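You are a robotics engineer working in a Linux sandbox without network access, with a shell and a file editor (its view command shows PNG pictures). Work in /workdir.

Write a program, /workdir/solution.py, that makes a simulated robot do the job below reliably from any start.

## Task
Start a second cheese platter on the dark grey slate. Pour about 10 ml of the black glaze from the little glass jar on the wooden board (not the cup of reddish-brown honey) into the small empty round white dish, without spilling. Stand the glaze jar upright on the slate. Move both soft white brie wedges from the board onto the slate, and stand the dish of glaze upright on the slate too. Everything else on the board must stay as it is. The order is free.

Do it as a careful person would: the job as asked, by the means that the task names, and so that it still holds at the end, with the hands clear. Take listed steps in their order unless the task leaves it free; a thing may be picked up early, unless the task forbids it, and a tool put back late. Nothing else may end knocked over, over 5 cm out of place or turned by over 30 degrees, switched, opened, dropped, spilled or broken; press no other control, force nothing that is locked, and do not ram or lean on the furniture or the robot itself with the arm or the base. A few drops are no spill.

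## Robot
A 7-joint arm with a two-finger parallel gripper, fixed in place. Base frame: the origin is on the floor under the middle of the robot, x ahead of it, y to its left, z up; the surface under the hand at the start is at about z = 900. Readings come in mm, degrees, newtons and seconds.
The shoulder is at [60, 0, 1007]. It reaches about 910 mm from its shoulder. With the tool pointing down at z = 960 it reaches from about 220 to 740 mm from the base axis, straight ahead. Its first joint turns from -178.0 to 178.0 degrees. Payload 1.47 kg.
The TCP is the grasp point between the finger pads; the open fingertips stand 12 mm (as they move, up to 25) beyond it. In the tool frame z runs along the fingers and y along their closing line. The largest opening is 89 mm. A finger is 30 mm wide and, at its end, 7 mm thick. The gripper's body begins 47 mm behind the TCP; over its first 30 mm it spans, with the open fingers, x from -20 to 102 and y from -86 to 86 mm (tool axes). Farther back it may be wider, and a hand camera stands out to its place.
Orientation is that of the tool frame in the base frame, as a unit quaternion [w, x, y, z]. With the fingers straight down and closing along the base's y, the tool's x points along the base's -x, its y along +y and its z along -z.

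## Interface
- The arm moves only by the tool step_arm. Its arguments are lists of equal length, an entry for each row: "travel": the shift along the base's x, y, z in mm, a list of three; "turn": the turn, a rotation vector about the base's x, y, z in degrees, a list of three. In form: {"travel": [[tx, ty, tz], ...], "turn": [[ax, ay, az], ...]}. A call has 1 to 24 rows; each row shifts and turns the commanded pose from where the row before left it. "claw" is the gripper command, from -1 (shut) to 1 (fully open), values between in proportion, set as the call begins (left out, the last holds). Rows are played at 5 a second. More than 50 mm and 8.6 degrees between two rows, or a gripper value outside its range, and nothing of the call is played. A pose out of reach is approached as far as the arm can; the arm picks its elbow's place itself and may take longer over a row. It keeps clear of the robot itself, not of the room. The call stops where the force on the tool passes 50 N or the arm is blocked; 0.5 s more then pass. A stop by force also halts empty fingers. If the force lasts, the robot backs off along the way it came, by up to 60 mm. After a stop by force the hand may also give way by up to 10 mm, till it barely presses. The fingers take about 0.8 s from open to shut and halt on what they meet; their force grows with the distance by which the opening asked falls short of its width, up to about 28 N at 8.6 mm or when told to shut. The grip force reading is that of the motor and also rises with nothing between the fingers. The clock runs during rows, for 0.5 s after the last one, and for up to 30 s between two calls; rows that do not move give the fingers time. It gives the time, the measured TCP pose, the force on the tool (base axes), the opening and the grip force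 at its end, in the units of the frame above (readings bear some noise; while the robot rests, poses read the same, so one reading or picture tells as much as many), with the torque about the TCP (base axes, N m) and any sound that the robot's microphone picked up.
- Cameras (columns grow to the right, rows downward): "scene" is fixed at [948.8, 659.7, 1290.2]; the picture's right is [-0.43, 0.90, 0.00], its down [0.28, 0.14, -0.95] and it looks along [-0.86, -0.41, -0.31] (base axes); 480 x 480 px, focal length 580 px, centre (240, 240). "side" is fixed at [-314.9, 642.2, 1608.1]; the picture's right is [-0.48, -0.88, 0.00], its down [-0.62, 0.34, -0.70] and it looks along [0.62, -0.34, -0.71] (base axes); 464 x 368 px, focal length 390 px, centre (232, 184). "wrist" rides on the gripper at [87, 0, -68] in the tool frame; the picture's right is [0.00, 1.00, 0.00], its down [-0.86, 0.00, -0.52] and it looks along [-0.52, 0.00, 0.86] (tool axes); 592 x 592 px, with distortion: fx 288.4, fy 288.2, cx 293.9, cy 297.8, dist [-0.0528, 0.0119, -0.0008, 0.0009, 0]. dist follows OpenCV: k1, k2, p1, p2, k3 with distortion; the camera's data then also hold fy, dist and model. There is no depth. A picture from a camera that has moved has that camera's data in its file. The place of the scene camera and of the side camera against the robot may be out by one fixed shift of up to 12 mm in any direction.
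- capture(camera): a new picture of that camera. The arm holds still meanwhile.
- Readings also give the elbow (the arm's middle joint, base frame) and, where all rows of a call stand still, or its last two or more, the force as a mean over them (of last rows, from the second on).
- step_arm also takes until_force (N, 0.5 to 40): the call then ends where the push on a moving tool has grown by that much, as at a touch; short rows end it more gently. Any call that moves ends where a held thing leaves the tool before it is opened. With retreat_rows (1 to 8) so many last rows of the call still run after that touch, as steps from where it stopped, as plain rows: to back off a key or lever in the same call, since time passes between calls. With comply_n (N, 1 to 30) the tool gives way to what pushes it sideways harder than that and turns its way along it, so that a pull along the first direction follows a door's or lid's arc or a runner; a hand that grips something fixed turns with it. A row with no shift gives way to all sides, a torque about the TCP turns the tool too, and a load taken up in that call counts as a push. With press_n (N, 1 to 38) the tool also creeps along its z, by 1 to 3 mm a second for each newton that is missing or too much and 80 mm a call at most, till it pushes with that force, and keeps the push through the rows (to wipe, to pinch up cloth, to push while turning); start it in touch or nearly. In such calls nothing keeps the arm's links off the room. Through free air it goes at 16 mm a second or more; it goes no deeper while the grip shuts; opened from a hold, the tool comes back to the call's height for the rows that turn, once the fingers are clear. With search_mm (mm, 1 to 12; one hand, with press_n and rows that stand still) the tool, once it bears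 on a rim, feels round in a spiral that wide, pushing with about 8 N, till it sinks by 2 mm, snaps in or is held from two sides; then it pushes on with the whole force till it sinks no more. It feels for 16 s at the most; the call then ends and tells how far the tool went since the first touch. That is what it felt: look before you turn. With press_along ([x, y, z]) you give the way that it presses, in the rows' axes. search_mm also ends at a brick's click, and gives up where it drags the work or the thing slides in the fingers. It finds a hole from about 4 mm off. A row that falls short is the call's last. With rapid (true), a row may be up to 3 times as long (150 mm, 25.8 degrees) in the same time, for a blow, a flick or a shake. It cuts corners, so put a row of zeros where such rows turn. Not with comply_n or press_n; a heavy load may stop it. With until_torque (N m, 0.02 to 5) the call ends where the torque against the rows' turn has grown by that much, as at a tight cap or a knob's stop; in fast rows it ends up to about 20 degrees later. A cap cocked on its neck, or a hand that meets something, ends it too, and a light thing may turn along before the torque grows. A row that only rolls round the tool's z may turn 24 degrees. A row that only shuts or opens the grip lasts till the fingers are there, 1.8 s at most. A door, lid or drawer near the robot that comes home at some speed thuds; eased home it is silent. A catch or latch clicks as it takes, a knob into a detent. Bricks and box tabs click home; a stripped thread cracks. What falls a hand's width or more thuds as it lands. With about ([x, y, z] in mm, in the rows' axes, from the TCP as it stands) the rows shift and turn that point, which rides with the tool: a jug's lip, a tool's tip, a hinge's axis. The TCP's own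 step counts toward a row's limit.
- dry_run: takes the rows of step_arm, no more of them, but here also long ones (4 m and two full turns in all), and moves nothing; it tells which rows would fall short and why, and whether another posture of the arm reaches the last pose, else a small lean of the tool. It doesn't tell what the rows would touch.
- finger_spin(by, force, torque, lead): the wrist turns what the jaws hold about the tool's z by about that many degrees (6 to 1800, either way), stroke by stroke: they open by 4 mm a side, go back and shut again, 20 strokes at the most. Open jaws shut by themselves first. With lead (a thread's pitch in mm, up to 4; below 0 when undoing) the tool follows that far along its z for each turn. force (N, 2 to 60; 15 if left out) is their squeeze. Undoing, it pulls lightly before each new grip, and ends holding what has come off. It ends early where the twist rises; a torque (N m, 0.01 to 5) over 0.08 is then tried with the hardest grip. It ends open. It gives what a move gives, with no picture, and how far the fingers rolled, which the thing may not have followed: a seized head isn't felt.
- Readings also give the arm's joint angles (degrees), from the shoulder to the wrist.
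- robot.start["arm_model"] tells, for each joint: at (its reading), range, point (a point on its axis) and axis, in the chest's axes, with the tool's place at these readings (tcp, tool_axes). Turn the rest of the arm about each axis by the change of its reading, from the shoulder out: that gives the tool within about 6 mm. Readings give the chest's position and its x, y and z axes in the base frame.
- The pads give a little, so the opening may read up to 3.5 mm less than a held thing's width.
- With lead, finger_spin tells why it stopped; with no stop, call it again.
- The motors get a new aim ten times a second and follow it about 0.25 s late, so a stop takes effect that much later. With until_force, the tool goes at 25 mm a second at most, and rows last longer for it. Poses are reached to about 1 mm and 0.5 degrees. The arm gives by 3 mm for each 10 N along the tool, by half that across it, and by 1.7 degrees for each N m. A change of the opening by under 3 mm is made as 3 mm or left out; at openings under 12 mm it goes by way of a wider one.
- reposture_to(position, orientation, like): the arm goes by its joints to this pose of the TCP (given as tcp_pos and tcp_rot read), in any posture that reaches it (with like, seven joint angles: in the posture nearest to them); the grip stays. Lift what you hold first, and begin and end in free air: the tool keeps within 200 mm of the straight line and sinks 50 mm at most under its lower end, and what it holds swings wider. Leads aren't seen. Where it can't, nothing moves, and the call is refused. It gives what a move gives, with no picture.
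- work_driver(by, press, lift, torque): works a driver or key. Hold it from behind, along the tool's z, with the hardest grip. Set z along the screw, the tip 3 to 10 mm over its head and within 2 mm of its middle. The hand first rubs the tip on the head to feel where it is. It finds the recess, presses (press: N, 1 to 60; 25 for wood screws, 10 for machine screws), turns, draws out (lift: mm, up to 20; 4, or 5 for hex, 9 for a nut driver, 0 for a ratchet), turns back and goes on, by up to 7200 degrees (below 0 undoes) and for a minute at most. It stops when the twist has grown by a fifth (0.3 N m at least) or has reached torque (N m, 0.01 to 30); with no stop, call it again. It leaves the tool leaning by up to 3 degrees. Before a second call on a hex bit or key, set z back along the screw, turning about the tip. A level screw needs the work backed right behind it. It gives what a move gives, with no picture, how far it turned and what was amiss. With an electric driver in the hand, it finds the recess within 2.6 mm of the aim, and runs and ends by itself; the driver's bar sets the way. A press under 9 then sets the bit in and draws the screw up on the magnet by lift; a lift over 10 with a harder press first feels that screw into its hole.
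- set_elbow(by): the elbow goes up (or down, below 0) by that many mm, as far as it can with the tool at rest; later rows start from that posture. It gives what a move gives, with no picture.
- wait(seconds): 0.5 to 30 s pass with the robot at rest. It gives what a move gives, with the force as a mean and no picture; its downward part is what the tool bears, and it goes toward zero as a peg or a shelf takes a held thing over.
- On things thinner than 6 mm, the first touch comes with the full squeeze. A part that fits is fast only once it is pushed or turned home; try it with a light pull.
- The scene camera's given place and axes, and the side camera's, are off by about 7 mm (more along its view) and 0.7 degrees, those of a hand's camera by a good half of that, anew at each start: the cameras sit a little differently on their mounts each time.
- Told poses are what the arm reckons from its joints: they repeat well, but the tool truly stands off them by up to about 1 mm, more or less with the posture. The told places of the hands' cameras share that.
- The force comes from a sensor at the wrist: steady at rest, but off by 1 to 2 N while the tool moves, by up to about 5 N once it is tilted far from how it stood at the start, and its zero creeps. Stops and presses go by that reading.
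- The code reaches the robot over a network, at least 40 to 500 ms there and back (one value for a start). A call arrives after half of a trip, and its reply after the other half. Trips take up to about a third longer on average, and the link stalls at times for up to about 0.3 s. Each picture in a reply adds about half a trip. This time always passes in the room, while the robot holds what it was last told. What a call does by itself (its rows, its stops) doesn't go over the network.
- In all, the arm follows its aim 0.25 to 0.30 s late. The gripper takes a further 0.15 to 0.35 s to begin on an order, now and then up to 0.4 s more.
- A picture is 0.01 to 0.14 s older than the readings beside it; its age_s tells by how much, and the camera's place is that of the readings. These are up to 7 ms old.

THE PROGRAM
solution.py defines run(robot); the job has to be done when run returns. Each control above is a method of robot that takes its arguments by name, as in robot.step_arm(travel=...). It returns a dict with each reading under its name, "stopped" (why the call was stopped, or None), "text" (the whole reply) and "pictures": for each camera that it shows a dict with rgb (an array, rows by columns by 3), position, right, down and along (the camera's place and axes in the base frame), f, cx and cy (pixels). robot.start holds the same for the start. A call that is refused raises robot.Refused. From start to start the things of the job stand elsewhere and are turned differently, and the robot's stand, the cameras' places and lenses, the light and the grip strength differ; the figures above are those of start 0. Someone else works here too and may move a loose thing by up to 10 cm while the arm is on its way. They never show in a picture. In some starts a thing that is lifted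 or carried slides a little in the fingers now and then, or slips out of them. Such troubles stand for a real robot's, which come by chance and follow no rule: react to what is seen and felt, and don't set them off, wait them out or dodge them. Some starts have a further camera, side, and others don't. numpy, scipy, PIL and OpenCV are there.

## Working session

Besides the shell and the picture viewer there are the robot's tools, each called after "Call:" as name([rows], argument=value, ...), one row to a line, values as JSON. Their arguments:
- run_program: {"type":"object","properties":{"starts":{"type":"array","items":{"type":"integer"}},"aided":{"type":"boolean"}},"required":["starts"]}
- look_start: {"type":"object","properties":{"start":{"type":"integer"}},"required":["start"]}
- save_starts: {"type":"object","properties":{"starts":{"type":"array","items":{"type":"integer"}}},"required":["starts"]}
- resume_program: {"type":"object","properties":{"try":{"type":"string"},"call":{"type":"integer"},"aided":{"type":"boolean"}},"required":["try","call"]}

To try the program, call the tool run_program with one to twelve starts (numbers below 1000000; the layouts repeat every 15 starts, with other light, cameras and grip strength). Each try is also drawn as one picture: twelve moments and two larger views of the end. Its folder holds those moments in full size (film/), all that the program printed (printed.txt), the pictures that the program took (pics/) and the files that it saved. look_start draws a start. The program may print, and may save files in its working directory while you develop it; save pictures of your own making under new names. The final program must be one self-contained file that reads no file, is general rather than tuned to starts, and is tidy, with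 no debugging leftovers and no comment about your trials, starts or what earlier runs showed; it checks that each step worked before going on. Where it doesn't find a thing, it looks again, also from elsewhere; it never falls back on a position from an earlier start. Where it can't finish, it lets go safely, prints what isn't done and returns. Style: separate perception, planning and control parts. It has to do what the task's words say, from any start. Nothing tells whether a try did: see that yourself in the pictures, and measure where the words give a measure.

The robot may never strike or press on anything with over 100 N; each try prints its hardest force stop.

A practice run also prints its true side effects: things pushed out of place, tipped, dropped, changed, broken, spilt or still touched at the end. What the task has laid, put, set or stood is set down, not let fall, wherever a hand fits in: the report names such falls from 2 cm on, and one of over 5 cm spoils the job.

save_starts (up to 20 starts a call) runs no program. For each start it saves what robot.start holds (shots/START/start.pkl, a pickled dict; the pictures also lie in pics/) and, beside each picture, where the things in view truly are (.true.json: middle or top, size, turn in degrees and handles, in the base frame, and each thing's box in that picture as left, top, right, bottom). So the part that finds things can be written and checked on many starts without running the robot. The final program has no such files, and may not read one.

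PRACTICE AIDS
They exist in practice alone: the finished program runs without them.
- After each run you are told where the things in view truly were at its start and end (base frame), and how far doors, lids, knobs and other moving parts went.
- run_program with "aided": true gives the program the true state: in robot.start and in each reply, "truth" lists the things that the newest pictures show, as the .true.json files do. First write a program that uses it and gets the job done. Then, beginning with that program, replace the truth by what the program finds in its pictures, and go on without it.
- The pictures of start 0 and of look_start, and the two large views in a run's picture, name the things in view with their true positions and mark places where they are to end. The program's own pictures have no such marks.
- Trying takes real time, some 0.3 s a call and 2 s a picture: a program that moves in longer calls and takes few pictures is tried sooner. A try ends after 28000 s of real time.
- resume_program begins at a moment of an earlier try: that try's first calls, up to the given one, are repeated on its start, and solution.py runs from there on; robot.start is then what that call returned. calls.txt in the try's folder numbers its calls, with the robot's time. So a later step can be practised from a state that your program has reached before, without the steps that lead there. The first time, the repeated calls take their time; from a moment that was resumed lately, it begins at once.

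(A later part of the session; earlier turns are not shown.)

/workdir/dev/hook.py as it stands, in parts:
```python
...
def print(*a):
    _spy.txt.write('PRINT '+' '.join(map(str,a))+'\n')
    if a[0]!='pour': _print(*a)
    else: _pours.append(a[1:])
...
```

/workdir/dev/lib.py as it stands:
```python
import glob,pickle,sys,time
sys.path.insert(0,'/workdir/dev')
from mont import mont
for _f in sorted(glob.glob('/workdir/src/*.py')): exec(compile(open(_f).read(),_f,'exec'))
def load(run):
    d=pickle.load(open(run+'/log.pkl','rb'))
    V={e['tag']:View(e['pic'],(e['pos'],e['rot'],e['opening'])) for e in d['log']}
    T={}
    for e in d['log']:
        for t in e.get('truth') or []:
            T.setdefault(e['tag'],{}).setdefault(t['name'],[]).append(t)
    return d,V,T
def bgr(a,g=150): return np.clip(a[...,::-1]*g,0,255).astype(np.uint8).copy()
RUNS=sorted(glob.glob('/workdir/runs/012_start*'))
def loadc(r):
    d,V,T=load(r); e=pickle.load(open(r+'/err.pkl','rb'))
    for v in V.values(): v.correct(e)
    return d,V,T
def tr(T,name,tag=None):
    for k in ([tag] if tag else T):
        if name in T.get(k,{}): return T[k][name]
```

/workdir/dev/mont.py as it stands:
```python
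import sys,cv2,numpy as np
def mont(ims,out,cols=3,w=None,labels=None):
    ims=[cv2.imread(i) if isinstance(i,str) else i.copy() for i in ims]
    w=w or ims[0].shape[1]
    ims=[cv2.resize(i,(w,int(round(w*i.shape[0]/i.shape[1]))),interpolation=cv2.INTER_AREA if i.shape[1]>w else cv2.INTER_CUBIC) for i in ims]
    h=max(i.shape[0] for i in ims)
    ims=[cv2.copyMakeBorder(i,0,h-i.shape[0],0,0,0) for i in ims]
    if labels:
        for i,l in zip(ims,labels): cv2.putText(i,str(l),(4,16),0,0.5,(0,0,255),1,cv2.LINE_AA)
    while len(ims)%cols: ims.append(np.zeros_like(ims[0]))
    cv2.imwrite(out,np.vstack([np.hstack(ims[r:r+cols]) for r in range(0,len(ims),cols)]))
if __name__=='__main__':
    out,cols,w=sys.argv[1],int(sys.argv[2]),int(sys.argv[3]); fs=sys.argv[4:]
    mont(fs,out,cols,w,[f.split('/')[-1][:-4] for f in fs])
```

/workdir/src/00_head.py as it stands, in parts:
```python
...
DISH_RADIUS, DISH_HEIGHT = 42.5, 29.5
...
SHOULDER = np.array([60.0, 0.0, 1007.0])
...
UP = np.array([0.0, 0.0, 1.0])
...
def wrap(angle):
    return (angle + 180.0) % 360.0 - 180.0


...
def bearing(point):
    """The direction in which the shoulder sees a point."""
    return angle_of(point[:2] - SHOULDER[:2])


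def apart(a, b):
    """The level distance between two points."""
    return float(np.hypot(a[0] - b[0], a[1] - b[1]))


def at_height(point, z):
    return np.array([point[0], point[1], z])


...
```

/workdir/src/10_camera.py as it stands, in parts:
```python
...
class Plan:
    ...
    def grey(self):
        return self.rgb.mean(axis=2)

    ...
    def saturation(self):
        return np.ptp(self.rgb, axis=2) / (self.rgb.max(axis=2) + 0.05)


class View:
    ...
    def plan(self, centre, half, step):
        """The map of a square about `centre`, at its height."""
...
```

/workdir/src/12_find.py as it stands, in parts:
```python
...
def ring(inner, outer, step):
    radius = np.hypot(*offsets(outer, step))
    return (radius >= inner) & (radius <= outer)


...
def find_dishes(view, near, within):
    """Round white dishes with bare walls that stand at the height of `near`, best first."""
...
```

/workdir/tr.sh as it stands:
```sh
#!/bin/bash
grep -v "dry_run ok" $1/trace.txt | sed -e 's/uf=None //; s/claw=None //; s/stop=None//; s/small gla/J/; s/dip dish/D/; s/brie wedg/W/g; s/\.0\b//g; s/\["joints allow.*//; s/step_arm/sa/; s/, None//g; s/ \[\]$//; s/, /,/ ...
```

```bash
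cd /workdir && ./tr.sh runs/016_start33 150 | head -150; ls runs/016_start33 runs/016_start33/film; cat dev/t12.py dev/t11.py dev/t9.py dev/t5.py
```

```text
1 reposture_to t=3.6 rows=0 pos=[319.3,274.8,1227.6] w=88.9 g=0.1 F=[0.1,0.1,-0.6] j=[45,-37,1,118,1,70,-1]  
2 capture survey [('J',[621,97,935],0),('D',[458,305,915],0),('W',[632,-6,926]),('W',[656,36,926])]
3 reposture_to t=5.5 rows=0 pos=[436,44.3,1227.6] w=88.9 g=0 F=[-0.5,-0.1,-0.4] j=[7,-37,0,118,0,70,0]  
4 capture survey [('J',[621,97,935],0),('D',[458,305,915],0),('W',[632,-6,926]),('W',[656,36,926])]
5 reposture_to t=7.4 rows=0 pos=[393.3,-179.6,1228.2] w=88.9 g=0 F=[0,0.2,-0.4] j=[-27,-37,-1,118,0,69,1]  
6 capture survey [('J',[621,97,935],0),('D',[458,305,915],0),('W',[632,-6,926]),('W',[656,36,926])]
7 reposture_to t=10.3 rows=0 pos=[550.2,-8,1097.7] w=88.9 g=0.1 F=[-0.1,0.2,0.1] j=[34,-6,-41,104,15,73,-70]  
8 capture survey [('J',[621,97,935],0),('D',[458,305,915],0),('W',[632,-6,926]),('W',[656,36,926])]
9 reposture_to t=14.1 rows=0 pos=[543.5,87.9,1097.8] w=88.9 g=0 F=[0,0.4,-0.1] j=[-52,-11,64,104,-8,72,65]  
10 capture survey [('J',[621,97,935],0),('D',[458,305,915],0),('W',[632,-6,926]),('W',[656,36,926])]
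11 reposture_to t=17.2 rows=0 pos=[506.1,36.4,1070.3] w=88.9 g=0.1 F=[0.1,0.6,-0.3] j=[-17,-37,25,152,44,15,-33]  
12 capture survey [('J',[621,97,935],0),('D',[458,305,915],0),('W',[632,-6,926]),('W',[656,36,926])]
13 sa t=19.6 rows=7 pos=[570.3,41.6,1043.9] w=88.9 g=0.1 F=[0.1,0.8,-0.3] j=[-39,-15,41,125,15,42,-11]   
14 capture survey [('J',[621,97,935],0),('D',[458,305,915],0),('W',[632,-6,926]),('W',[656,36,926])]
15 sa t=23.4 rows=2 pos=[569.6,41.9,1065.9] w=88.9 g=0.1 F=[-0.3,0.4,-0.3] j=[-39,-16,40,122,15,46,-11]   
16 reposture_to t=26.1 rows=0 pos=[423.7,280.4,1066.2] w=88.9 g=0 F=[-0.3,0,-0.2] j=[50,-26,-11,136,-8,39,6]  
17 sa t=27.6 rows=4 pos=[424.2,279.7,1008.9] w=88.9 g=0 F=[-0.2,0.1,-0.2] j=[49,-23,-11,144,-9,29,6]   
18 capture locate/pick [('J',[621,97,935],0),('D',[458,305,915],0),('W',[632,-6,926]),('W',[656,36,926])]
20 sa t=29.3 rows=2 pos=[424,279.8,1015.3] w=88.9 g=0 F=[0,0.3,0] j=[49,-23,-11,143,-9,30,6]   
21 sa t=31.2 rows=6 pos=[425.5,335.2,1032.9] w=88.9 g=0 F=[0.1,0.1,-0.5] j=[48,-6,1,118,-19,58,18]   
22 sa t=32.5 rows=3 pos=[425.4,335.5,987.9] w=88.9 g=0.1 F=[0.5,0.3,-0.4] j=[47,-4,1,123,-21,51,21]   
23 capture pick/bring [('J',[621,97,935],0),('D',[458,305,915],0),('W',[632,-6,926]),('W',[656,36,926])]
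24 sa t=34.6 rows=2 claw=26 pos=[425.3,335.6,987.7] w=25.5 g=0.1 F=[0.4,0.2,-0.2] j=[47,-4,1,123,-21,51,21]   
25 sa t=39.1 rows=19 uf=4 pos=[425.4,335.1,941.7] w=25.5 g=0.1 F=[0.1,0.3,0] j=[47,-1,1,127,-24,44,24]   
26 sa t=40.9 rows=2 claw=0 pos=[425.5,335.1,942] w=6.3 g=27.3 F=[0.3,0.1,0.4] j=[47,-1,1,127,-24,44,24]   
27 sa t=43.4 rows=9 pos=[425.7,335.7,1013] w=6.3 g=27.7 F=[0,0.3,-1.4] j=[47,-5,2,120,-20,55,19]   
29 sa t=47.2 rows=14 pos=[452.3,144.3,1012.2] w=5.9 g=27.5 F=[0.2,0.3,-1.2] j=[38,-20,-9,134,-24,57,25]   
30 sa t=50.7 rows=14 pos=[400.3,-14,1012.2] w=5.9 g=27.1 F=[0.4,0.3,-1.2] j=[26,-37,-14,145,-30,66,32]   
31 sa t=52.9 rows=7 pos=[400,-13.6,965.7] w=5.9 g=27.8 F=[0.3,0.4,-1.2] j=[24,-35,-15,151,-32,58,35]   
32 sa t=57.1 rows=16 uf=3 pos=[400.7,-13.3,951.5] w=5.9 g=27.8 F=[0.5,0.3,-0.1] j=[24,-34,-15,152,-33,55,36] stop=stopped in row 16: the force on the 
33 sa t=59 rows=2 claw=26 pos=[400.7,-13.3,951.5] w=25.9 g=0 F=[0.3,0.3,-0.7] j=[24,-34,-15,152,-33,55,36]   
34 sa t=61.1 rows=7 pos=[400.5,-13.6,996.4] w=25.9 g=0 F=[0.1,0.2,-0.6] j=[24,-37,-14,147,-30,63,34]   
35 sa t=62.6 rows=4 pos=[400.2,-13.3,1065.4] w=25.9 g=0 F=[0.4,0.1,-0.4] j=[25,-38,-11,137,-27,74,30]   
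36 reposture_to t=65.1 rows=0 pos=[300.4,-29.3,1096.8] w=25.9 g=0.2 F=[0.1,0,-0.7] j=[29,-70,-34,142,-8,84,-52]  
37 sa t=67.2 rows=2 claw=89 pos=[300.4,-29.6,1097.1] w=88.5 g=0.1 F=[0.2,-0.2,-0.6] j=[29,-70,-34,142,-8,84,-52]   
38 capture inspect_slate [('J',[621,97,935],0),('D',[399,-56,924],0),('W',[632,-6,926]),('W',[656,36,926])]
39 reposture_to t=70 rows=0 pos=[579.7,90,1066.2] w=88.5 g=0 F=[0.4,0.1,-0.4] j=[-13,-12,21,124,8,38,-5]  
40 sa t=71.5 rows=4 pos=[578.7,89.5,1008.7] w=88.5 g=0 F=[0.6,0.3,-0.1] j=[-12,-10,21,132,8,27,-6]   
41 capture locate/pick [('J',[621,97,935],0),('D',[399,-56,924],0),('W',[632,-6,926]),('W',[656,36,926])]
43 sa t=73.2 rows=2 pos=[578.5,89.5,1015.7] w=88.5 g=0 F=[0.2,0.3,-0.3] j=[-12,-10,21,131,8,28,-6]   
44 sa t=75.5 rows=8 pos=[613.9,98.7,1036.7] w=88.5 g=0.1 F=[0,0,-0.4] j=[-26,-5,41,123,-37,32,62]   
45 sa t=76.8 rows=3 pos=[612.8,99.2,991.4] w=88.5 g=0.1 F=[0.3,0.1,-0.3] j=[-27,-1,41,126,-49,28,73]   
46 capture pick/bring [('J',[621,97,935],0),('D',[399,-56,924],0),('W',[632,-6,926]),('W',[656,36,926])]
47 sa t=78.8 rows=2 claw=58 pos=[612.8,99.1,991.5] w=57.7 g=0.1 F=[0.5,0.3,-0.1] j=[-27,-1,41,126,-49,28,72]   
48 sa t=83.3 rows=19 uf=4 pos=[613.1,98.5,945.4] w=57.7 g=0.1 F=[0.1,0.3,-0.6] j=[-26,5,40,127,-63,27,85]   
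49 sa t=85.5 rows=2 claw=0 pos=[613.2,98.5,945.8] w=42.3 g=27.6 F=[0.4,0.3,-0.2] j=[-26,5,40,127,-63,27,85]   
50 sa t=87.8 rows=8 pos=[613.2,98.5,999.8] w=42.3 g=27.7 F=[-0.2,0.2,-1.2] j=[-26,-2,40,126,-46,29,70]   
52 sa t=92.3 rows=18 pos=[390.1,-36.3,1000.2] w=42.3 g=27.8 F=[0.5,0.5,-1] j=[-16,-40,29,152,-25,58,90]   
53 sa t=93.8 rows=4 pos=[390.2,-36.8,979.6] w=42.3 g=28 F=[0.1,0.5,-1] j=[-17,-39,30,154,-26,55,92]   
54 sa t=98.3 rows=19 pos=[389.6,-35.2,989.8] w=42.3 g=27.6 F=[0,0.3,-0.9] j=[-11,-34,12,145,-8,62,71]   
55 wait t=102.5 rows=0 pos=[389.6,-35.2,989.8] w=42.3 g=27.3 F=[-0.1,0.2,-1.1] j=[-11,-34,12,145,-8,62,71]  
56 capture pour/bring [('J',[391,-37,977],26),('D',[399,-56,924],0),('W',[632,-6,926]),('W',[656,36,926])]
PRINT pour 26 0
57 sa t=104.3 rows=4 pos=[389.3,-35.8,990.6] w=42.3 g=27.5 F=[0.6,0.4,-1] j=[-11,-32,9,144,-5,64,68]   
58 wait t=108.5 rows=0 pos=[389.3,-35.8,990.6] w=42.3 g=27.5 F=[0.5,0.3,-1] j=[-11,-32,9,144,-5,64,68]  
59 capture pour/bring [('J',[390,-37,978],30),('D',[399,-56,924],0),('W',[632,-6,926]),('W',[656,36,926])]
PRINT pour 30 0
60 sa t=110.3 rows=4 pos=[389.7,-36.5,991.5] w=42.3 g=27.3 F=[0.2,0.4,-0.7] j=[-10,-31,6,142,-2,66,65]   
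61 wait t=114.5 rows=0 pos=[389.6,-36.5,991.5] w=42.3 g=27.6 F=[0.2,0.3,-0.8] j=[-10,-31,7,142,-2,66,65]  
62 capture pour/bring [('J',[390,-36,978],34),('D',[399,-56,924],0),('W',[632,-6,926]),('W',[656,36,926])]
PRINT pour 34 0
63 sa t=116.1 rows=3 pos=[390,-36.9,992] w=42.3 g=27.8 F=[0.2,0.1,-1.2] j=[-10,-30,6,141,-1,67,64]   
64 wait t=120.3 rows=0 pos=[389.9,-36.9,991.9] w=42.3 g=27.2 F=[0.2,0.1,-1.2] j=[-10,-30,6,141,-1,67,64]  
65 capture pour/bring [('J',[390,-36,979],36),('D',[399,-56,924],0),('W',[632,-6,926]),('W',[656,36,926])]
PRINT pour 36 0.7
66 sa t=121.9 rows=3 pos=[389.3,-36.9,991.7] w=42.3 g=27.9 F=[0.3,0,-0.8] j=[-10,-29,4,140,0,68,63]   
67 wait t=126.1 rows=0 pos=[389.3,-36.9,991.7] w=42.3 g=27.7 F=[0.2,0,-0.6] j=[-10,-29,4,140,0,68,63]  
68 capture pour/bring [('J',[390,-36,979],38),('D',[399,-56,924],0),('W',[632,-6,926]),('W',[656,36,926])]
PRINT pour 38 3.8
69 sa t=127.7 rows=3 pos=[390.2,-37.4,992.2] w=42.3 g=27.6 F=[-0.1,0.2,-0.9] j=[-10,-28,3,139,2,69,61]   
70 wait t=131.9 rows=0 pos=[390.2,-37.4,992.1] w=42.3 g=27.8 F=[0.2,0.4,-0.6] j=[-10,-28,3,139,2,69,61]  
71 capture pour/bring [('J',[390,-36,979],40),('D',[399,-56,924],0),('W',[632,-6,926]),('W',[656,36,926])]
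PRINT pour 40 7.3
72 sa t=133.6 rows=3 pos=[390.2,-37.5,991.8] w=42.3 g=27.5 F=[0.4,0.4,-1.2] j=[-10,-27,2,139,3,70,60]   
73 wait t=137.8 rows=0 pos=[390.1,-37.5,991.8] w=42.3 g=27.8 F=[0.4,0.4,-1.2] j=[-10,-27,2,139,3,70,60]  
74 capture pour/bring [('J',[390,-36,979],42),('D',[399,-56,924],0),('W',[632,-6,926]),('W',[656,36,926])]
PRINT pour 42 9.6
75 sa t=139.4 rows=3 pos=[390.3,-38.8,992.9] w=42.3 g=28.1 F=[0,0.3,-0.9] j=[-10,-26,1,138,4,71,58]   
76 wait t=143.6 rows=0 pos=[390.2,-38.6,992.6] w=42.3 g=27.4 F=[0.2,0.3,-0.8] j=[-10,-26,1,138,4,71,58]  
77 capture pour/bring [('J',[390,-36,979],44),('D',[399,-56,924],0),('W',[632,-6,926]),('W',[656,36,926])]
PRINT pour 44 11.5
78 sa t=145.2 rows=3 pos=[390.2,-38.7,992.4] w=42.3 g=27.5 F=[0.2,0.4,-1.2] j=[-10,-26,0,137,5,71,57]   
79 wait t=149.3 rows=0 pos=[390,-38.6,992] w=42.3 g=27.9 F=[0.3,0.2,-1] j=[-10,-26,0,137,5,71,57]  
80 capture pour/bring [('J',[390,-36,979],46),('D',[399,-56,924],0),('W',[632,-6,926]),('W',[656,36,926])]
PRINT pour 46 15.1
81 sa t=150.9 rows=3 pos=[390.1,-38.9,992.2] w=42.3 g=27.3 F=[0,0,-1] j=[-10,-24,-1,136,7,73,56]   
82 wait t=155.1 rows=0 pos=[390,-38.8,992.1] w=42.3 g=28.3 F=[0,0.3,-1] j=[-10,-24,-1,136,7,73,56]  
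83 capture pour/bring [('J',[389,-36,979],48),('D',[399,-56,924],0),('W',[632,-6,926]),('W',[656,36,926])]
PRINT pour 48 19.1
84 sa t=156.7 rows=3 pos=[390.8,-40,991.6] w=42.3 g=28.1 F=[-0.3,0.2,-1.3] j=[-10,-24,-2,135,8,73,55]   
85 wait t=160.9 rows=0 pos=[390.7,-39.9,991.6] w=42.3 g=27.6 F=[-0.2,0.2,-1.2] j=[-10,-24,-2,135,8,73,55]  
86 capture pour/bring [('J',[390,-36,979],50),('D',[399,-56,924],0),('W',[632,-6,926]),('W',[656,36,926])]
PRINT pour 50 18.7
87 sa t=162.6 rows=3 pos=[390.8,-40.2,991.8] w=42.3 g=27.3 F=[0.2,0.1,-1.3] j=[-10,-22,-3,134,9,75,53]   
88 wait t=166.8 rows=0 pos=[390.7,-40.1,991.7] w=42.3 g=26.7 F=[0.4,-0.2,-1.1] j=[-10,-22,-3,134,9,75,53]  
89 capture pour/bring [('J',[390,-36,979],52),('D',[399,-56,924],0),('W',[632,-6,926]),('W',[656,36,926])]
PRINT pour 52 23.8
90 sa t=168.4 rows=3 pos=[391.2,-41,991.5] w=42.3 g=27.3 F=[0.1,0.1,-1.4] j=[-10,-22,-4,134,10,76,52]   
91 wait t=172.6 rows=0 pos=[391.1,-40.9,991.5] w=42.3 g=27.2 F=[0.1,-0.2,-1.3] j=[-10,-22,-4,134,10,76,52]  
92 capture pour/bring [('J',[390,-36,979],54),('D',[399,-56,924],0),('W',[632,-6,926]),('W',[656,36,926])]
PRINT pour 54 25.7
93 sa t=174.3 rows=3 pos=[390.9,-41,990.7] w=42.3 g=27.5 F=[0.3,0.2,-1.2] j=[-10,-20,-5,133,11,77,51]   
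94 wait t=178.5 rows=0 pos=[390.9,-41,990.8] w=42.3 g=28.2 F=[0.3,0.2,-1] j=[-10,-20,-5,133,11,77,51]  
95 capture pour/bring [('J',[390,-36,979],56),('D',[399,-56,924],0),('W',[632,-6,926]),('W',[656,36,926])]
PRINT pour 56 24.3
96 sa t=180.3 rows=3 pos=[391.2,-41.3,990.5] w=42.3 g=27.2 F=[0.3,0.4,-1.2] j=[-10,-19,-6,132,12,78,50]   
97 wait t=184.4 rows=0 pos=[391.2,-41.3,990.4] w=42.3 g=27.8 F=[0.2,0.4,-1.3] j=[-10,-19,-6,132,12,78,50]  
98 capture pour/bring [('J',[390,-36,979],58),('D',[399,-56,924],0),('W',[632,-6,926]),('W',[656,36,926])]
PRINT pour 58 27.2
99 sa t=186.1 rows=3 pos=[391.2,-41.5,990.9] w=42.3 g=28 F=[0.2,0,-1.2] j=[-10,-18,-7,131,14,80,48]   
100 wait t=190.3 rows=0 pos=[391.2,-41.4,990.9] w=42.3 g=27.8 F=[0,0,-1] j=[-10,-18,-7,131,14,80,48]  
101 capture pour/bring [('J',[390,-36,979],60),('D',[399,-56,924],0),('W',[632,-6,926]),('W',[656,36,926])]
PRINT pour 60 27.7
102 sa t=194.2 rows=14 pos=[388.7,-35.8,988.3] w=42.3 g=27.3 F=[0.5,0.6,-1.1] j=[-12,-35,15,147,-11,60,75]   
103 wait t=197.9 rows=0 pos=[388.7,-35.8,988.3] w=42.3 g=27.7 F=[0.4,0.8,-1.2] j=[-12,-35,15,147,-11,60,75]  
104 sa t=201.6 rows=15 pos=[389.7,-37.4,980.1] w=42.3 g=27.1 F=[0.3,0.4,-1.3] j=[-17,-40,31,154,-25,54,92]   
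105 wait t=204.2 rows=0 pos=[389.8,-37.3,980.1] w=42.3 g=27.5 F=[0.5,0.3,-1.5] j=[-17,-40,31,154,-25,54,92]  
107 sa t=205.9 rows=3 pos=[389.2,-36.7,999.9] w=42.3 g=27.7 F=[0.5,0.6,-1.3] j=[-16,-41,29,152,-24,57,89]   
108 sa t=208.8 rows=11 pos=[366.2,111.6,1000] w=42 g=27.1 F=[0.3,0.3,-1.5] j=[-8,-38,46,143,-16,68,98]   
109 sa t=211 rows=7 pos=[366.7,111.2,952.6] w=42 g=26.1 F=[0.2,0.4,-0.9] j=[-10,-34,50,148,-16,61,103]   
110 sa t=214.9 rows=16 uf=3 pos=[366.5,112,939.3] w=42 g=26.8 F=[0.4,0.6,-0.1] j=[-11,-33,51,149,-17,59,105] stop=stopped in row 16: the force on the 
111 sa t=216.7 rows=2 claw=58 pos=[366.5,112.1,939.3] w=58.4 g=0.1 F=[0.5,0.5,-0.7] j=[-11,-33,51,149,-17,59,105]   
112 sa t=218.8 rows=7 pos=[366.4,111.7,984.7] w=58.4 g=0.1 F=[0.1,0.4,-0.6] j=[-8,-37,47,145,-16,65,100]   
113 sa t=220.2 rows=4 pos=[366.1,111.1,1066.1] w=58.4 g=0.1 F=[-0.1,0.4,-0.7] j=[-8,-40,42,135,-16,76,92]   
114 reposture_to t=223.9 rows=0 pos=[299.8,-30.2,1096.9] w=58.4 g=0.1 F=[0.3,0,-0.5] j=[29,-70,-34,142,-9,84,-51]  
115 sa t=225.4 rows=2 claw=89 pos=[299.8,-30.2,1097] w=88.5 g=0.1 F=[0.4,0.1,-0.3] j=[29,-70,-34,142,-9,84,-51]   
116 capture inspect_slate [('J',[370,106,928],0),('D',[399,-56,924],0),('W',[632,-6,926]),('W',[656,36,926])]
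117 reposture_to t=228.2 rows=0 pos=[613,33.2,1065.6] w=88.5 g=0.1 F=[-0.1,0.1,-0.6] j=[4,-6,0,119,0,37,0]  
118 sa t=229.7 rows=4 pos=[613,33.4,1009.5] w=88.5 g=0.1 F=[0,-0.1,-0.7] j=[4,-4,0,126,0,28,0]   
119 capture locate/pick [('J',[370,106,928],0),('D',[399,-56,924],0),('W',[632,-6,926]),('W',[656,36,926])]
121 sa t=232.1 rows=4 pos=[613.1,33.3,1066.9] w=88.5 g=0.1 F=[0.2,0.6,-0.4] j=[4,-6,0,120,0,37,0]   
122 reposture_to t=234.2 rows=0 pos=[637.5,51,1066] w=88.5 g=0 F=[0.4,0.3,-0.7] j=[32,16,-25,85,-7,74,66]  
123 sa t=235.6 rows=3 pos=[637.1,51.6,1035.2] w=88.5 g=0 F=[0,0.6,-0.2] j=[31,16,-25,89,-7,70,66]   
124 sa t=236.8 rows=3 pos=[637.4,51.5,990.2] w=88.5 g=0 F=[0.2,0.5,-0.6] j=[31,17,-25,96,-7,63,67]   
125 capture pick/bring [('J',[370,106,928],0),('D',[399,-56,924],0),('W',[632,-6,926]),('W',[656,36,926])]
126 sa t=238.8 rows=2 claw=55.6 pos=[637.4,51.5,990.4] w=55.6 g=0.1 F=[0,0.5,-0.5] j=[31,17,-25,96,-7,63,67]   
127 sa t=243.3 rows=19 uf=4 pos=[636.6,51.9,944.8] w=55.6 g=0.1 F=[0.1,0.5,-0.5] j=[31,19,-24,101,-7,56,68]   
128 sa t=245.1 rows=2 claw=43.6 pos=[636.6,52,945] w=43.8 g=0.1 F=[0.5,0.7,-0.1] j=[31,19,-24,101,-7,56,68]   
129 sa t=246.6 rows=2 claw=40.4 pos=[636.9,52.2,945.3] w=40.9 g=3.1 F=[0.5,1,0.4] j=[31,19,-24,101,-7,56,68]   
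130 sa t=247.7 rows=2 claw=43.6 pos=[636.6,51.4,944.7] w=44.1 g=0 F=[0.1,0.3,-0.6] j=[31,19,-24,101,-7,56,68]   
131 sa t=248.9 rows=2 claw=38.7 pos=[637,51.7,945.2] w=39.9 g=4 F=[0.3,0.8,0.5] j=[31,19,-24,101,-7,56,68]   
132 sa t=251.2 rows=8 pos=[637.6,51.6,998.7] w=39.9 g=3.3 F=[0.1,0.6,-0.9] j=[31,17,-24,94,-7,64,67]   
134 sa t=256.5 rows=21 pos=[490.6,39.6,998.2] w=39.9 g=2.8 F=[0.2,0.4,-1] j=[36,-22,-29,135,-10,50,-4]   
135 sa t=261.4 rows=21 pos=[344.4,27,998.3] w=39.9 g=2.7 F=[0.1,0.6,-1] j=[46,-52,-39,146,-17,75,-68]   
136 sa t=263.6 rows=7 pos=[344.4,27.3,951.4] w=39.9 g=3 F=[0.2,0.2,-0.5] j=[46,-52,-44,152,-20,68,-69]   
137 sa t=267.5 rows=16 uf=3 pos=[345,27.3,938.4] w=39.9 g=3 F=[-0.6,0.3,1] j=[45,-51,-45,154,-21,65,-70] stop=stopped in row 16: the force on the tool
138 sa t=269 rows=2 claw=55.6 pos=[345,27.3,938.3] w=55.3 g=0.1 F=[-0.1,0.4,-0.3] j=[45,-51,-45,154,-21,65,-70]   
139 sa t=271.1 rows=7 pos=[344.9,27.5,982.6] w=55.3 g=0 F=[-0.3,0.5,-0.8] j=[46,-52,-41,148,-17,72,-69]   
140 sa t=272.4 rows=3 pos=[344.4,27.3,1015.5] w=55.3 g=0.2 F=[0.6,0.3,0] j=[46,-52,-38,143,-15,77,-68]   
141 sa t=274.7 rows=8 pos=[299.5,-30.2,1096.2] w=55.3 g=0 F=[0.3,0.1,-0.4] j=[28,-70,-33,142,-8,84,-52]   
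runs/016_start33:
calls.txt
err.pkl
film
film.png
log.pkl
pics
printed.txt
solution.py
trace.txt

runs/016_start33/film:
00_0s.png
01_26s.png
02_47s.png
03_72s.png
04_92s.png
05_120s.png
06_145s.png
07_190s.png
08_228s.png
09_286s.png
10_338s.png
11_413s.png
from lib import *
ims=[]
for r,k in (('016_start31','41'),('016_start41','118'),('013_start30','171'),('016_start35','120')):
    d,V,T=loadc('../runs/'+r); v=[V[q] for q in V if q.startswith(k+':')][0]
    p=v.plan(at_height(v.pos,926),130,1.0); red,green,blue=np.moveaxis(ndimage.gaussian_filter(p.rgb,(1,1,0)),-1,0)
    hue=(green-blue)/(np.abs(red-blue)+0.02); w=woodenness(p)&p.seen
    print(np.percentile(hue[w],(5,25,50,75,95)).round(2),np.percentile(p.saturation[w],(5,25,50,75,95)).round(2),np.percentile(p.grey[w],(5,25,50,75,95)).round(2))
    free=w&(np.abs(hue-np.median(hue[w]))<0.15)&(p.grey>0.4*np.median(p.grey[w]))
    ims+= [bgr(p.rgb),cv2.applyColorMap((ramp(hue,0,0.8)*255).astype(np.uint8),cv2.COLORMAP_JET),bgr(p.rgb*free[...,None],250)]
mont(ims,'../tmp/a.png',6,262)
from lib import *
np.set_printoptions(precision=2,suppress=True)
for r in sorted(glob.glob('../runs/016_*'))+['../runs/013_start30']+RUNS:
    d,V,T=loadc(r); print(r[-11:],pickle.load(open(r+'/err.pkl','rb')),end=' ')
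    k=[k for k in V if 'locate' in k or k=='d'][0]; v=V[k]; t=tr(T,'dip dish',k)[0]; c=at_height(t['centre'],929.5)
    lev=np.column_stack([-SPOKES[:,:2],-np.ones(72)])
    x,a=fit_edge(v,c+42.5*SPOKES,-SPOKES,lev,5.0); 
    p=v.plan(c,60,1.0); print(x,round(a,2),t['size'],roundness(p,42).max().round(2),len(find_dishes(v,c-29.5*UP,140)),is_empty(v,round_thing(c,900,42.5,29.5)))
import lib
from lib import *
lib.JT=0.03
orig=lib.peaks; S={}
def pk(plan,score,least,sp):
    P=orig(plan,score,least,sp); S['s']=(P,plan.sample(score,P) if len(P) else []); return P
lib.peaks=pk
for r in RUNS[::2]+['../runs/013_start30']:
    d,V,T=loadc(r); out=[]
    for k,v in V.items():
        t=tr(T,'small glaze jar',k)
        if not t or 'pour' in k: continue
        c=np.array(t[0]['centre']); J=find_jars(v,at_height(c,c[2]-19),300); P,s=S['s']
        good=[x for p,x in zip(P,s) if apart(p,c)<8]; bad=[x for p,x in zip(P,s) if apart(p,c)>=8]
        out.append(f"{k[:3]} {max(good,default=0):.2f}/{max(bad,default=0):.2f} {[int(apart(j.foot,c)) for j in J]}")
    print(r[-7:],' | '.join(out))
from lib import *
from cam import loadpic
np.set_printoptions(precision=1,suppress=True)
def er(L,ts): return [ round(min(apart(p.foot,t['centre']) for t in ts),1) for p in L]
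for r in RUNS:
    d,V,T=loadc(r); b=find_board([V[k] for k in ('o0','o1','o2')])
    t0=time.time()
    print(r[-7:],'dish',{k:er(find_dishes(V[k],at_height(SHOULDER,900),850),tr(T,'dip dish','d')+tr(T,'dip dish')) for k in ('o0','o1','o2','d','c1')},round(time.time()-t0,1)); t0=time.time()
    print('   jar',{k:er(find_jars(V[k],b,300),tr(T,'small glaze jar','j')) for k in ('o1','c0','c1','c2','c3','w0','j')},round(time.time()-t0,1)); t0=time.time()
    print('   wedge',{k:er(find_wedges(V[k],b,300),tr(T,'brie wedge','w0')) for k in ('o1','c0','c1','c2','c3','w0','j')},round(time.time()-t0,1))
e=np.load('/workdir/tmp/x9.npy'); out=[]
for f in sorted(glob.glob('/workdir/runs/005_start9/pics/*wrist.png'))[10:]:
    v=View(loadpic(f)); v.correct(e)
    if not out: D=find_dishes(View(loadpic('/workdir/runs/005_start9/pics/029_wrist.png')),np.array([372,315,909.]),300); print(D[0].foot)
    d=find_dishes(v,D[0].foot,20)
    out.append((f[-13:-10],round(pool_radius(v,(d or D)[0]),1), round(apart(d[0].foot,D[0].foot),1) if d else None))
print(out)
```

View /workdir/start0/pics/000_side.png

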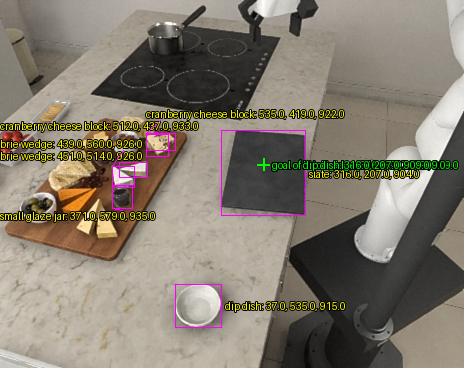

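```bash
cd /workdir && ./tr.sh runs/016_start31 150 | tail -22; tail -3 runs/016_start31/calls.txt | cut -c1-400; ./tr.sh runs/016_start43 150 | tail -30;  tail -3 runs/016_start43/calls.txt | cut -c1-400; cat runs/016_start43/printed.txt | head
```

```text
119 capture inspect_slate [('J',[339,453,928],0),('D',[455,335,924],0),('W',[521,514,926]),('W',[509,560,926])]
120 reposture_to t=220 rows=0 pos=[483.4,529.9,1066.3] w=88.4 g=0 F=[0.2,-0.3,0.2] j=[50,18,2,90,-1,43,0]  
121 sa t=221.4 rows=4 pos=[482.9,529.9,1008.9] w=88.4 g=0.1 F=[-0.4,0.1,-0.3] j=[49,20,2,97,-1,34,1]   
122 capture locate/pick [('J',[339,453,928],0),('D',[455,335,924],0),('W',[521,514,926]),('W',[509,560,926])]
124 sa t=224.3 rows=4 pos=[482.8,529.9,1065.3] w=88.4 g=0 F=[0.1,0,-0.2] j=[49,18,3,90,-1,42,1]   
PRINT Not done: it found no way there; nothing moved.
126 reposture_to t=226 rows=0 pos=[423.7,309,1066.5] w=88.4 g=0 F=[0.8,-0.2,0] j=[27,-22,12,134,8,38,-6]  
127 sa t=227.4 rows=4 pos=[423.8,310.3,1008.5] w=88.4 g=0 F=[-0.2,-0.1,0] j=[27,-19,13,140,8,28,-6]   
128 capture locate/pick [('J',[339,453,928],0),('D',[455,335,924],0),('W',[521,514,926]),('W',[509,560,926])]
130 sa t=228.8 rows=2 pos=[424,310.3,1015.4] w=88.4 g=0.1 F=[-0.1,0.2,-0.4] j=[27,-19,13,140,8,29,-6]   
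131 sa t=230.6 rows=6 pos=[421.8,367.3,1041.4] w=88.4 g=0.1 F=[0.5,0,-0.5] j=[23,-3,28,112,-17,59,16]   
132 sa t=231.8 rows=3 pos=[422.1,366.9,995.8] w=88.4 g=0.1 F=[0.2,0,-0.3] j=[23,-1,28,118,-20,53,20]   
133 capture pick/_dump [('J',[339,453,928],0),('D',[455,335,924],0),('W',[521,514,926]),('W',[509,560,926])]
134 sa t=234.4 rows=2 claw=26 pos=[422.1,366.8,996] w=26 g=0 F=[0,0,-0.2] j=[23,-1,28,118,-20,53,20]   
135 sa t=238.8 rows=19 uf=4 pos=[422.4,367.3,950.8] w=26 g=0.1 F=[0,0.1,0.1] j=[23,2,28,122,-24,46,24]   
136 sa t=240.7 rows=2 claw=0 pos=[422.4,367.3,950.7] w=9.1 g=27.5 F=[-0.1,0.6,-0.3] j=[23,2,28,122,-24,46,24]   
137 sa t=242.9 rows=8 pos=[421.7,367.3,1012.2] w=9.1 g=28 F=[0.5,0,-0.9] j=[23,-2,28,116,-19,55,18]   
138 sa t=244.1 rows=3 pos=[421.3,367.4,1051.7] w=9.1 g=27.7 F=[0.5,0.7,-1.1] j=[23,-3,28,111,-17,61,16]   
139 sa t=247.8 rows=15 pos=[91.3,465.5,1051.5] w=8.8 g=27.6 F=[0.2,-0.1,-0.8] j=[44,-18,44,121,-4,58,7]   
140 sa t=251.8 rows=17 pos=[91.6,465.6,1051.6] w=8.8 g=27.6 F=[-0.3,-1,-0.5] j=[50,-10,16,123,52,71,-29]   
141 sa t=256 rows=17 pos=[91.4,465.5,1052] w=8.8 g=27.9 F=[-0.8,-2,-0.8] j=[43,14,10,127,86,104,-47]   
142 wait t=268.5 rows=0 pos=[91.5,465.5,1051.9] w=8.8 g=27.8 F=[-0.8,-2.1,-1] j=[43,14,10,127,86,104,-47]  
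139 251.8 s step_arm
140 256.0 s step_arm
141 268.5 s wait
32 reposture_to t=45.9 rows=0 pos=[514.7,-151,1228.2] w=88.8 g=0 F=[-0.4,-1.2,-0.7] j=[-18,-19,0,105,0,64,0]  
33 capture _search/locate [('J',[671,47,935],0),('D',[534,53,915],0),('W',[682,-56,926]),('W',[706,-15,926])]
34 reposture_to t=49.2 rows=0 pos=[469.6,249.6,1228.8] w=88.8 g=0.1 F=[0.3,-0.8,-0.4] j=[30,-19,1,104,1,64,0]  
35 capture _search/locate [('J',[671,47,935],0),('D',[534,53,915],0),('W',[682,-56,926]),('W',[706,-15,926])]
36 reposture_to t=51.2 rows=0 pos=[416.8,39,1228.9] w=88.8 g=0.2 F=[-0.2,-0.8,-0.6] j=[6,-41,0,120,0,71,0]  
37 capture _search/locate [('J',[671,47,935],0),('D',[534,53,915],0),('W',[682,-56,926]),('W',[706,-15,926])]
38 sa t=55.3 rows=10 pos=[495.1,51.6,1010] w=88.8 g=0 F=[0.1,-0.9,-0.4] j=[6,-27,0,147,0,30,0]   
39 capture locate/pick [('J',[671,47,935],0),('D',[534,53,915],0),('W',[682,-56,926]),('W',[706,-15,926])]
40 sa t=56.8 rows=2 pos=[492.2,51.1,1010.2] w=88.8 g=0.1 F=[0.1,-1.1,-0.5] j=[6,-28,0,148,0,30,0]   
41 capture locate/pick [('J',[671,47,935],0),('D',[534,53,915],0),('W',[682,-56,926]),('W',[706,-15,926])]
42 sa t=58.8 rows=4 pos=[492.1,51.3,1066.4] w=88.8 g=0 F=[-0.1,-1,-0.6] j=[6,-30,0,140,0,40,0]   
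43 reposture_to t=61.1 rows=0 pos=[401.4,-113.5,1228.1] w=88.8 g=0.2 F=[-0.2,-1,-0.6] j=[-18,-40,0,120,0,71,0]  
44 capture _search/locate [('J',[671,47,935],0),('D',[534,53,915],0),('W',[682,-56,926]),('W',[706,-15,926])]
45 reposture_to t=63.9 rows=0 pos=[494.6,49.7,1066.6] w=88.8 g=0.1 F=[0,-1.1,-0.5] j=[-16,-32,20,139,18,42,-13]  
46 sa t=65.5 rows=4 pos=[495.2,49.1,1008.9] w=88.8 g=0 F=[0,-1,-0.4] j=[-15,-29,21,147,20,31,-14]   
47 capture locate/pick [('J',[671,47,935],0),('D',[534,53,915],0),('W',[682,-56,926]),('W',[706,-15,926])]
48 sa t=67 rows=2 pos=[491.7,42,1009.3] w=88.8 g=0.1 F=[0.1,-0.9,-0.5] j=[-15,-30,20,148,20,31,-15]   
49 capture locate/pick [('J',[671,47,935],0),('D',[534,53,915],0),('W',[682,-56,926]),('W',[706,-15,926])]
50 sa t=68.9 rows=4 pos=[491.5,43,1065.3] w=88.8 g=0 F=[0.1,-1.1,-0.6] j=[-16,-32,19,140,18,41,-13]   
51 reposture_to t=70.8 rows=0 pos=[366.1,187.1,1228.7] w=88.8 g=0.1 F=[0.1,-0.9,-0.4] j=[32,-41,0,120,0,71,0]  
52 capture _search/locate [('J',[671,47,935],0),('D',[534,53,915],0),('W',[682,-56,926]),('W',[706,-15,926])]
53 reposture_to t=73.3 rows=0 pos=[494.5,49.2,1066] w=88.8 g=0.1 F=[0,-0.9,-0.6] j=[-16,-32,20,140,18,41,-14]  
54 sa t=74.9 rows=4 pos=[494.2,49.8,1009.5] w=88.8 g=0 F=[-0.1,-0.9,-0.6] j=[-15,-29,21,147,19,32,-14]   
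55 capture locate/pick [('J',[671,47,935],0),('D',[534,53,915],0),('W',[682,-56,926]),('W',[706,-15,926])]
56 sa t=76.4 rows=2 pos=[488.7,55.2,1010] w=88.8 g=0 F=[0,-1,-0.6] j=[-14,-30,21,148,20,32,-14]   
57 capture locate/pick [('J',[671,47,935],0),('D',[534,53,915],0),('W',[682,-56,926]),('W',[706,-15,926])]
PRINT Trying again: the dish was not found.
58 sa t=77.9 rows=2 pos=[488.5,55.2,1016.2] w=88.8 g=0 F=[0.1,-1,-0.6] j=[-14,-30,21,147,19,33,-14]   
59 sa t=79.3 rows=3 pos=[488.4,55.4,1066] w=88.8 g=0.1 F=[0,-0.9,-0.6] j=[-15,-33,20,140,17,42,-13]   
PRINT Not done: it found no way there; nothing moved.
57 76.6 s capture
58 77.9 s step_arm
59 79.3 s step_arm
Trying again: the dish was not found.
Not done: it found no way there; nothing moved.
t 79.3 
```

```bash
cd /workdir && ls shots shots/3 shots/3/pics 2>/dev/null | head -40; cat > dev/lay.py <<'E'
from lib import *
import json
for s in range(15):
    T={}
    for f in glob.glob(f'/workdir/shots/{s}/**/*.true.json',recursive=True):
        j=json.load(open(f))
        for t in (j if isinstance(j,list) else j.get('things',j.get('truth',[]))):
            T.setdefault(t['name'],{})[tuple(t.get('centre') or t.get('top') or ())]=t
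    o=[]
    for n in ('slate','dip dish','small glaze jar','brie wedge'):
        for c,t in T.get(n,{}).items():
            if c: o.append(f"{n[:5]} r{apart(c,SHOULDER):.0f} b{bearing(np.array(c)):.0f}"+(f" yaw{wrap(2*(t.get('turn',t.get('yaw',0))-bearing(np.array(c))))/2:.0f}" if n=='slate' else ''))
    print(s,' | '.join(o))
E
cd dev && python lay.py; f=$(ls ../shots/3/*.true.json ../shots/3/pics/*.true.json 2>/dev/null| head -1); head -c 900 $f
```

```text
shots:
0
1
10
11
12
13
14
2
3
4
5
6
7
8
9

shots/3:
pics
start.pkl

shots/3/pics:
000_scene.json
000_scene.png
000_scene.true.json
000_side.json
000_side.png
000_side.true.json
000_wrist.json
000_wrist.png
000_wrist.true.json
0 slate r329 b39 yaw-75 | slate r329 b39 yaw-75 | dip d r535 b92 | small r657 b62 | brie  r646 b53 | brie  r676 b56
1 slate r480 b49 yaw-89 | dip d r513 b98 | small r693 b57 | brie  r690 b48 | brie  r718 b51
2 slate r365 b48 yaw13 | slate r365 b48 yaw13 | dip d r659 b93 | small r657 b62 | brie  r646 b53 | brie  r676 b56
3 slate r291 b2 yaw-77 | slate r291 b2 yaw-77 | dip d r501 b37 | small r569 b10 | brie  r572 b-1 | brie  r597 b3
4 slate r395 b25 yaw-35 | dip d r466 b97 | small r644 b57 | brie  r641 b48 | brie  r669 b52
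5 slate r405 b30 yaw-69 | dip d r606 b92 | small r644 b57 | brie  r640 b48 | brie  r669 b52
6 slate r362 b55 yaw80 | slate r362 b55 yaw80 | dip d r571 b80 | small r644 b57 | brie  r641 b48 | brie  r669 b52
7 slate r434 b64 yaw-8 | slate r434 b64 yaw-8 | dip d r512 b93 | small r693 b57 | brie  r690 b48 | brie  r718 b51
8 slate r317 b-11 yaw-78 | slate r317 b-11 yaw-78 | dip d r512 b46 | small r570 b10 | brie  r572 b-1 | brie  r598 b3
9 slate r434 b35 yaw88 | dip d r573 b71 | small r644 b57 | brie  r640 b48 | brie  r669 b52
10 slate r412 b46 yaw72 | slate r412 b46 yaw72 | dip d r732 b81 | small r705 b61 | brie  r695 b52 | brie  r726 b55
11 slate r357 b15 yaw67 | slate r357 b15 yaw67 | dip d r496 b43 | small r569 b10 | brie  r572 b-1 | brie  r597 b3
12 slate r408 b51 yaw-74 | slate r408 b51 yaw-74 | dip d r609 b84 | small r694 b57 | brie  r690 b48 | brie  r718 b51
13 slate r401 b-39 yaw-26 | dip d r477 b6 | small r613 b4 | brie  r625 b-5 | brie  r646 b-1
14 slate r337 b35 yaw-83 | slate r337 b35 yaw-83 | dip d r668 b79 | small r644 b57 | brie  r641 b48 | brie  r669 b52
{"time_s": 0.0, "things": [{"name": "small glaze jar", "centre": [621.0, 97.0, 935.0], "size": [43.0, 42.0, 39.0], "yaw": -90.0, "tilt": 0, "foot_top_z": [916.0, 955.0], "box": [164, 337, 194, 374]}, {"name": "dip dish", "centre": [458.0, 305.0, 915.0], "size": [85.0, 83.0, 30.0], "yaw": -179.0, "tilt": 0, "foot_top_z": [900.0, 930.0], "box": [323, 326, 380, 363]}, {"name": "slate", "top": [351.0, 8.0, 909.0], "size": [276.0, 180.0], "yaw": -75.0}, {"name": "brie wedge", "centre": [632.0, -6.0, 926.0], "corners": [[669.0, 13.0, 926.0], [669.0, 13.0, 926.0], [604.0, 1.0, 927.0], [619.0, -32.0, 925.0]], "top_z": 935.0, "box": [105, 338, 131, 362]}, {"name": "brie wedge", "centre": [656.0, 36.0, 926.0], "corners":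 [[691.0, 12.0, 930.0], [653.0, 61.0, 925.0], [622.0, 36.0, 926.0], [688.0, 8.0, 921.0]], "top_z": 935.0, "box": [96, 348, 147, 378]}, {"name": "slate", "centre": [351.0, 8.0, 904.
```

```bash
cd /workdir/dev && cat > t13.py <<'E'
from lib import *
rows=[];ims=[]
for r in sorted(glob.glob('../runs/016_*'))+['../runs/013_start30']+RUNS:
    d,V,T=loadc(r); good=[];bad=[]
    for k,v in V.items():
        if 'pour' in k or 'dump' in k: continue
        t=tr(T,'dip dish',k)
        if t and t[0]['centre'][2]>920: continue
        for D in find_dishes(v,at_height(SHOULDER,900),850):
            p=v.plan(D.foot+DISH_HEIGHT*UP,36.,1.); ins=ring(0,36.,1.)&p.seen
            g=p.grey[ins]; m=np.median(g)
            st=(np.percentile(g,5)/m,m,np.percentile(p.saturation[ins],90))
            ok=bool(t) and apart(D.foot,t[0]['centre'])<15
            (good if ok else bad).append(st)
            if not ok: ims.append(bgr(v.plan(D.foot+DISH_HEIGHT*UP,60.,1.).rgb))
    g=np.array(good); print(r[-11:],len(g),g.min(0).round(2),g.max(0).round(2),'bad',np.round(bad,2).tolist())
if ims: mont(ims,'../tmp/a.png',10,121)
E
python t13.py
```

```text
016_start31 4 [0.59 0.98 0.06] [0.77 1.12 0.07] bad []
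016_start33 4 [0.62 1.03 0.06] [0.71 1.15 0.07] bad [[0.10000000149011612, 0.27000001072883606, 0.5899999737739563], [0.20000000298023224, 0.38999998569488525, 0.5400000214576721]]
016_start35 3 [0.64 1.04 0.05] [0.74 1.05 0.06] bad []
016_start41 4 [0.65 0.97 0.06] [0.75 1.15 0.07] bad [[0.09000000357627869, 0.23999999463558197, 0.5899999737739563], [0.1599999964237213, 0.3799999952316284, 0.5699999928474426], [0.07999999821186066, 0.2800000011920929, 0.6399999856948853]]
016_start43 20 [0.58 0.95 0.07] [0.81 1.13 0.09] bad [[0.10000000149011612, 0.27000001072883606, 0.5899999737739563], [0.15000000596046448, 0.38999998569488525, 0.5799999833106995], [0.30000001192092896, 0.4099999964237213, 0.6100000143051147]]
013_start30 7 [0.62 1.01 0.07] [0.77 1.15 0.11] bad []
012_start15 3 [0.64 0.99 0.07] [0.78 1.1  0.09] bad []
012_start16 3 [0.65 0.99 0.06] [0.81 1.11 0.08] bad []
012_start17 2 [0.67 1.07 0.09] [0.72 1.09 0.1 ] bad []
012_start22 4 [0.66 1.02 0.06] [0.83 1.08 0.08] bad []
012_start25 3 [0.66 0.97 0.09] [0.8  1.1  0.09] bad []
012_start26 3 [0.61 0.97 0.07] [0.76 1.07 0.08] bad [[0.10999999940395355, 0.36000001430511475, 0.5799999833106995], [0.15000000596046448, 0.4000000059604645, 0.5699999928474426]]
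012_start28 6 [0.62 0.98 0.06] [0.79 1.1  0.07] bad [[0.18000000715255737, 0.3700000047683716, 0.5199999809265137], [0.1599999964237213, 0.41999998688697815, 0.5299999713897705]]
012_start29 3 [0.61 1.   0.06] [0.79 1.06 0.07] bad []
```

```bash
cd /workdir && for r in runs/016_start{31,33,35,41} runs/013_start30 runs/014_start30 runs/015_start30; do echo $r; grep -h "PRINT pour" $r/trace.txt | awk '$4>0{printf "%s:%s ",$3,$4}'; echo; done; cat dev/pools.py; cd dev; python pools.py ../runs/016_start33 ../runs/016_start31
```

```text
runs/016_start31
42.0:3.6 44.0:14.6 46.0:15.7 48.0:17.7 50.0:22.9 52.0:24.3 54.0:24.3 56.0:27.2 58.0:27.9 60.0:27.9 62.0:27.5 
runs/016_start33
36.0:0.7 38.0:3.8 40.0:7.3 42.0:9.6 44.0:11.5 46.0:15.1 48.0:19.1 50.0:18.7 52.0:23.8 54.0:25.7 56.0:24.3 58.0:27.2 60.0:27.7 
runs/016_start35
44.0:12.5 46.0:15.2 48.0:17.7 50.0:21.4 52.0:21.1 54.0:25.7 56.0:26.6 58.0:26.7 60.0:27.6 
runs/016_start41
38.0:2.4 40.0:8.5 42.0:10.3 44.0:12.3 46.0:14.3 48.0:19.3 50.0:21.2 52.0:20.9 54.0:26.2 56.0:26.2 58.0:26.5 60.0:27.6 
runs/013_start30
24.0:7.5 26.0:5.9 29.0:3.1 32.0:1.2 38.0:2.1 41.0:9.0 43.0:10.9 45.0:12.2 47.0:16.0 49.0:14.5 51.0:22.4 53.0:25.5 55.0:25.8 57.0:25.7 
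runs/014_start30

runs/015_start30

from lib import *
def show(run,out='/workdir/tmp/a.png'):
    d,V,T=loadc(run); ims=[]; lab=[]
    for k,v in V.items():
        if 'pour' in k or 'inspect' in k:
            t=tr(T,'dip dish',k)
            D=find_dishes(v,at_height(t[0]['centre'],909),20) if t else None
            if not D: continue
            r=pool_radius(v,D[0]); p=v.plan(D[0].foot+10*UP,50,0.5); im=bgr(p.rgb,200)
            cv2.circle(im,(100,100),int(r/0.5),(0,255,0),1); ims.append(im); j=tr(T,'small glaze jar',k); lab.append(f"{k[:3]} {j[0]['tilt'] if j else ''} r{r:.1f}")
    return ims,lab
if __name__=='__main__':
    I,L=[],[]
    for r in sys.argv[1:]:
        i,l=show(r); I+=i; L+=l
    mont(I,'/workdir/tmp/a.png',8,200,L)grep: runs/014_start30/trace.txt: No such file or directory
grep: runs/015_start30/trace.txt: No such file or directory
```

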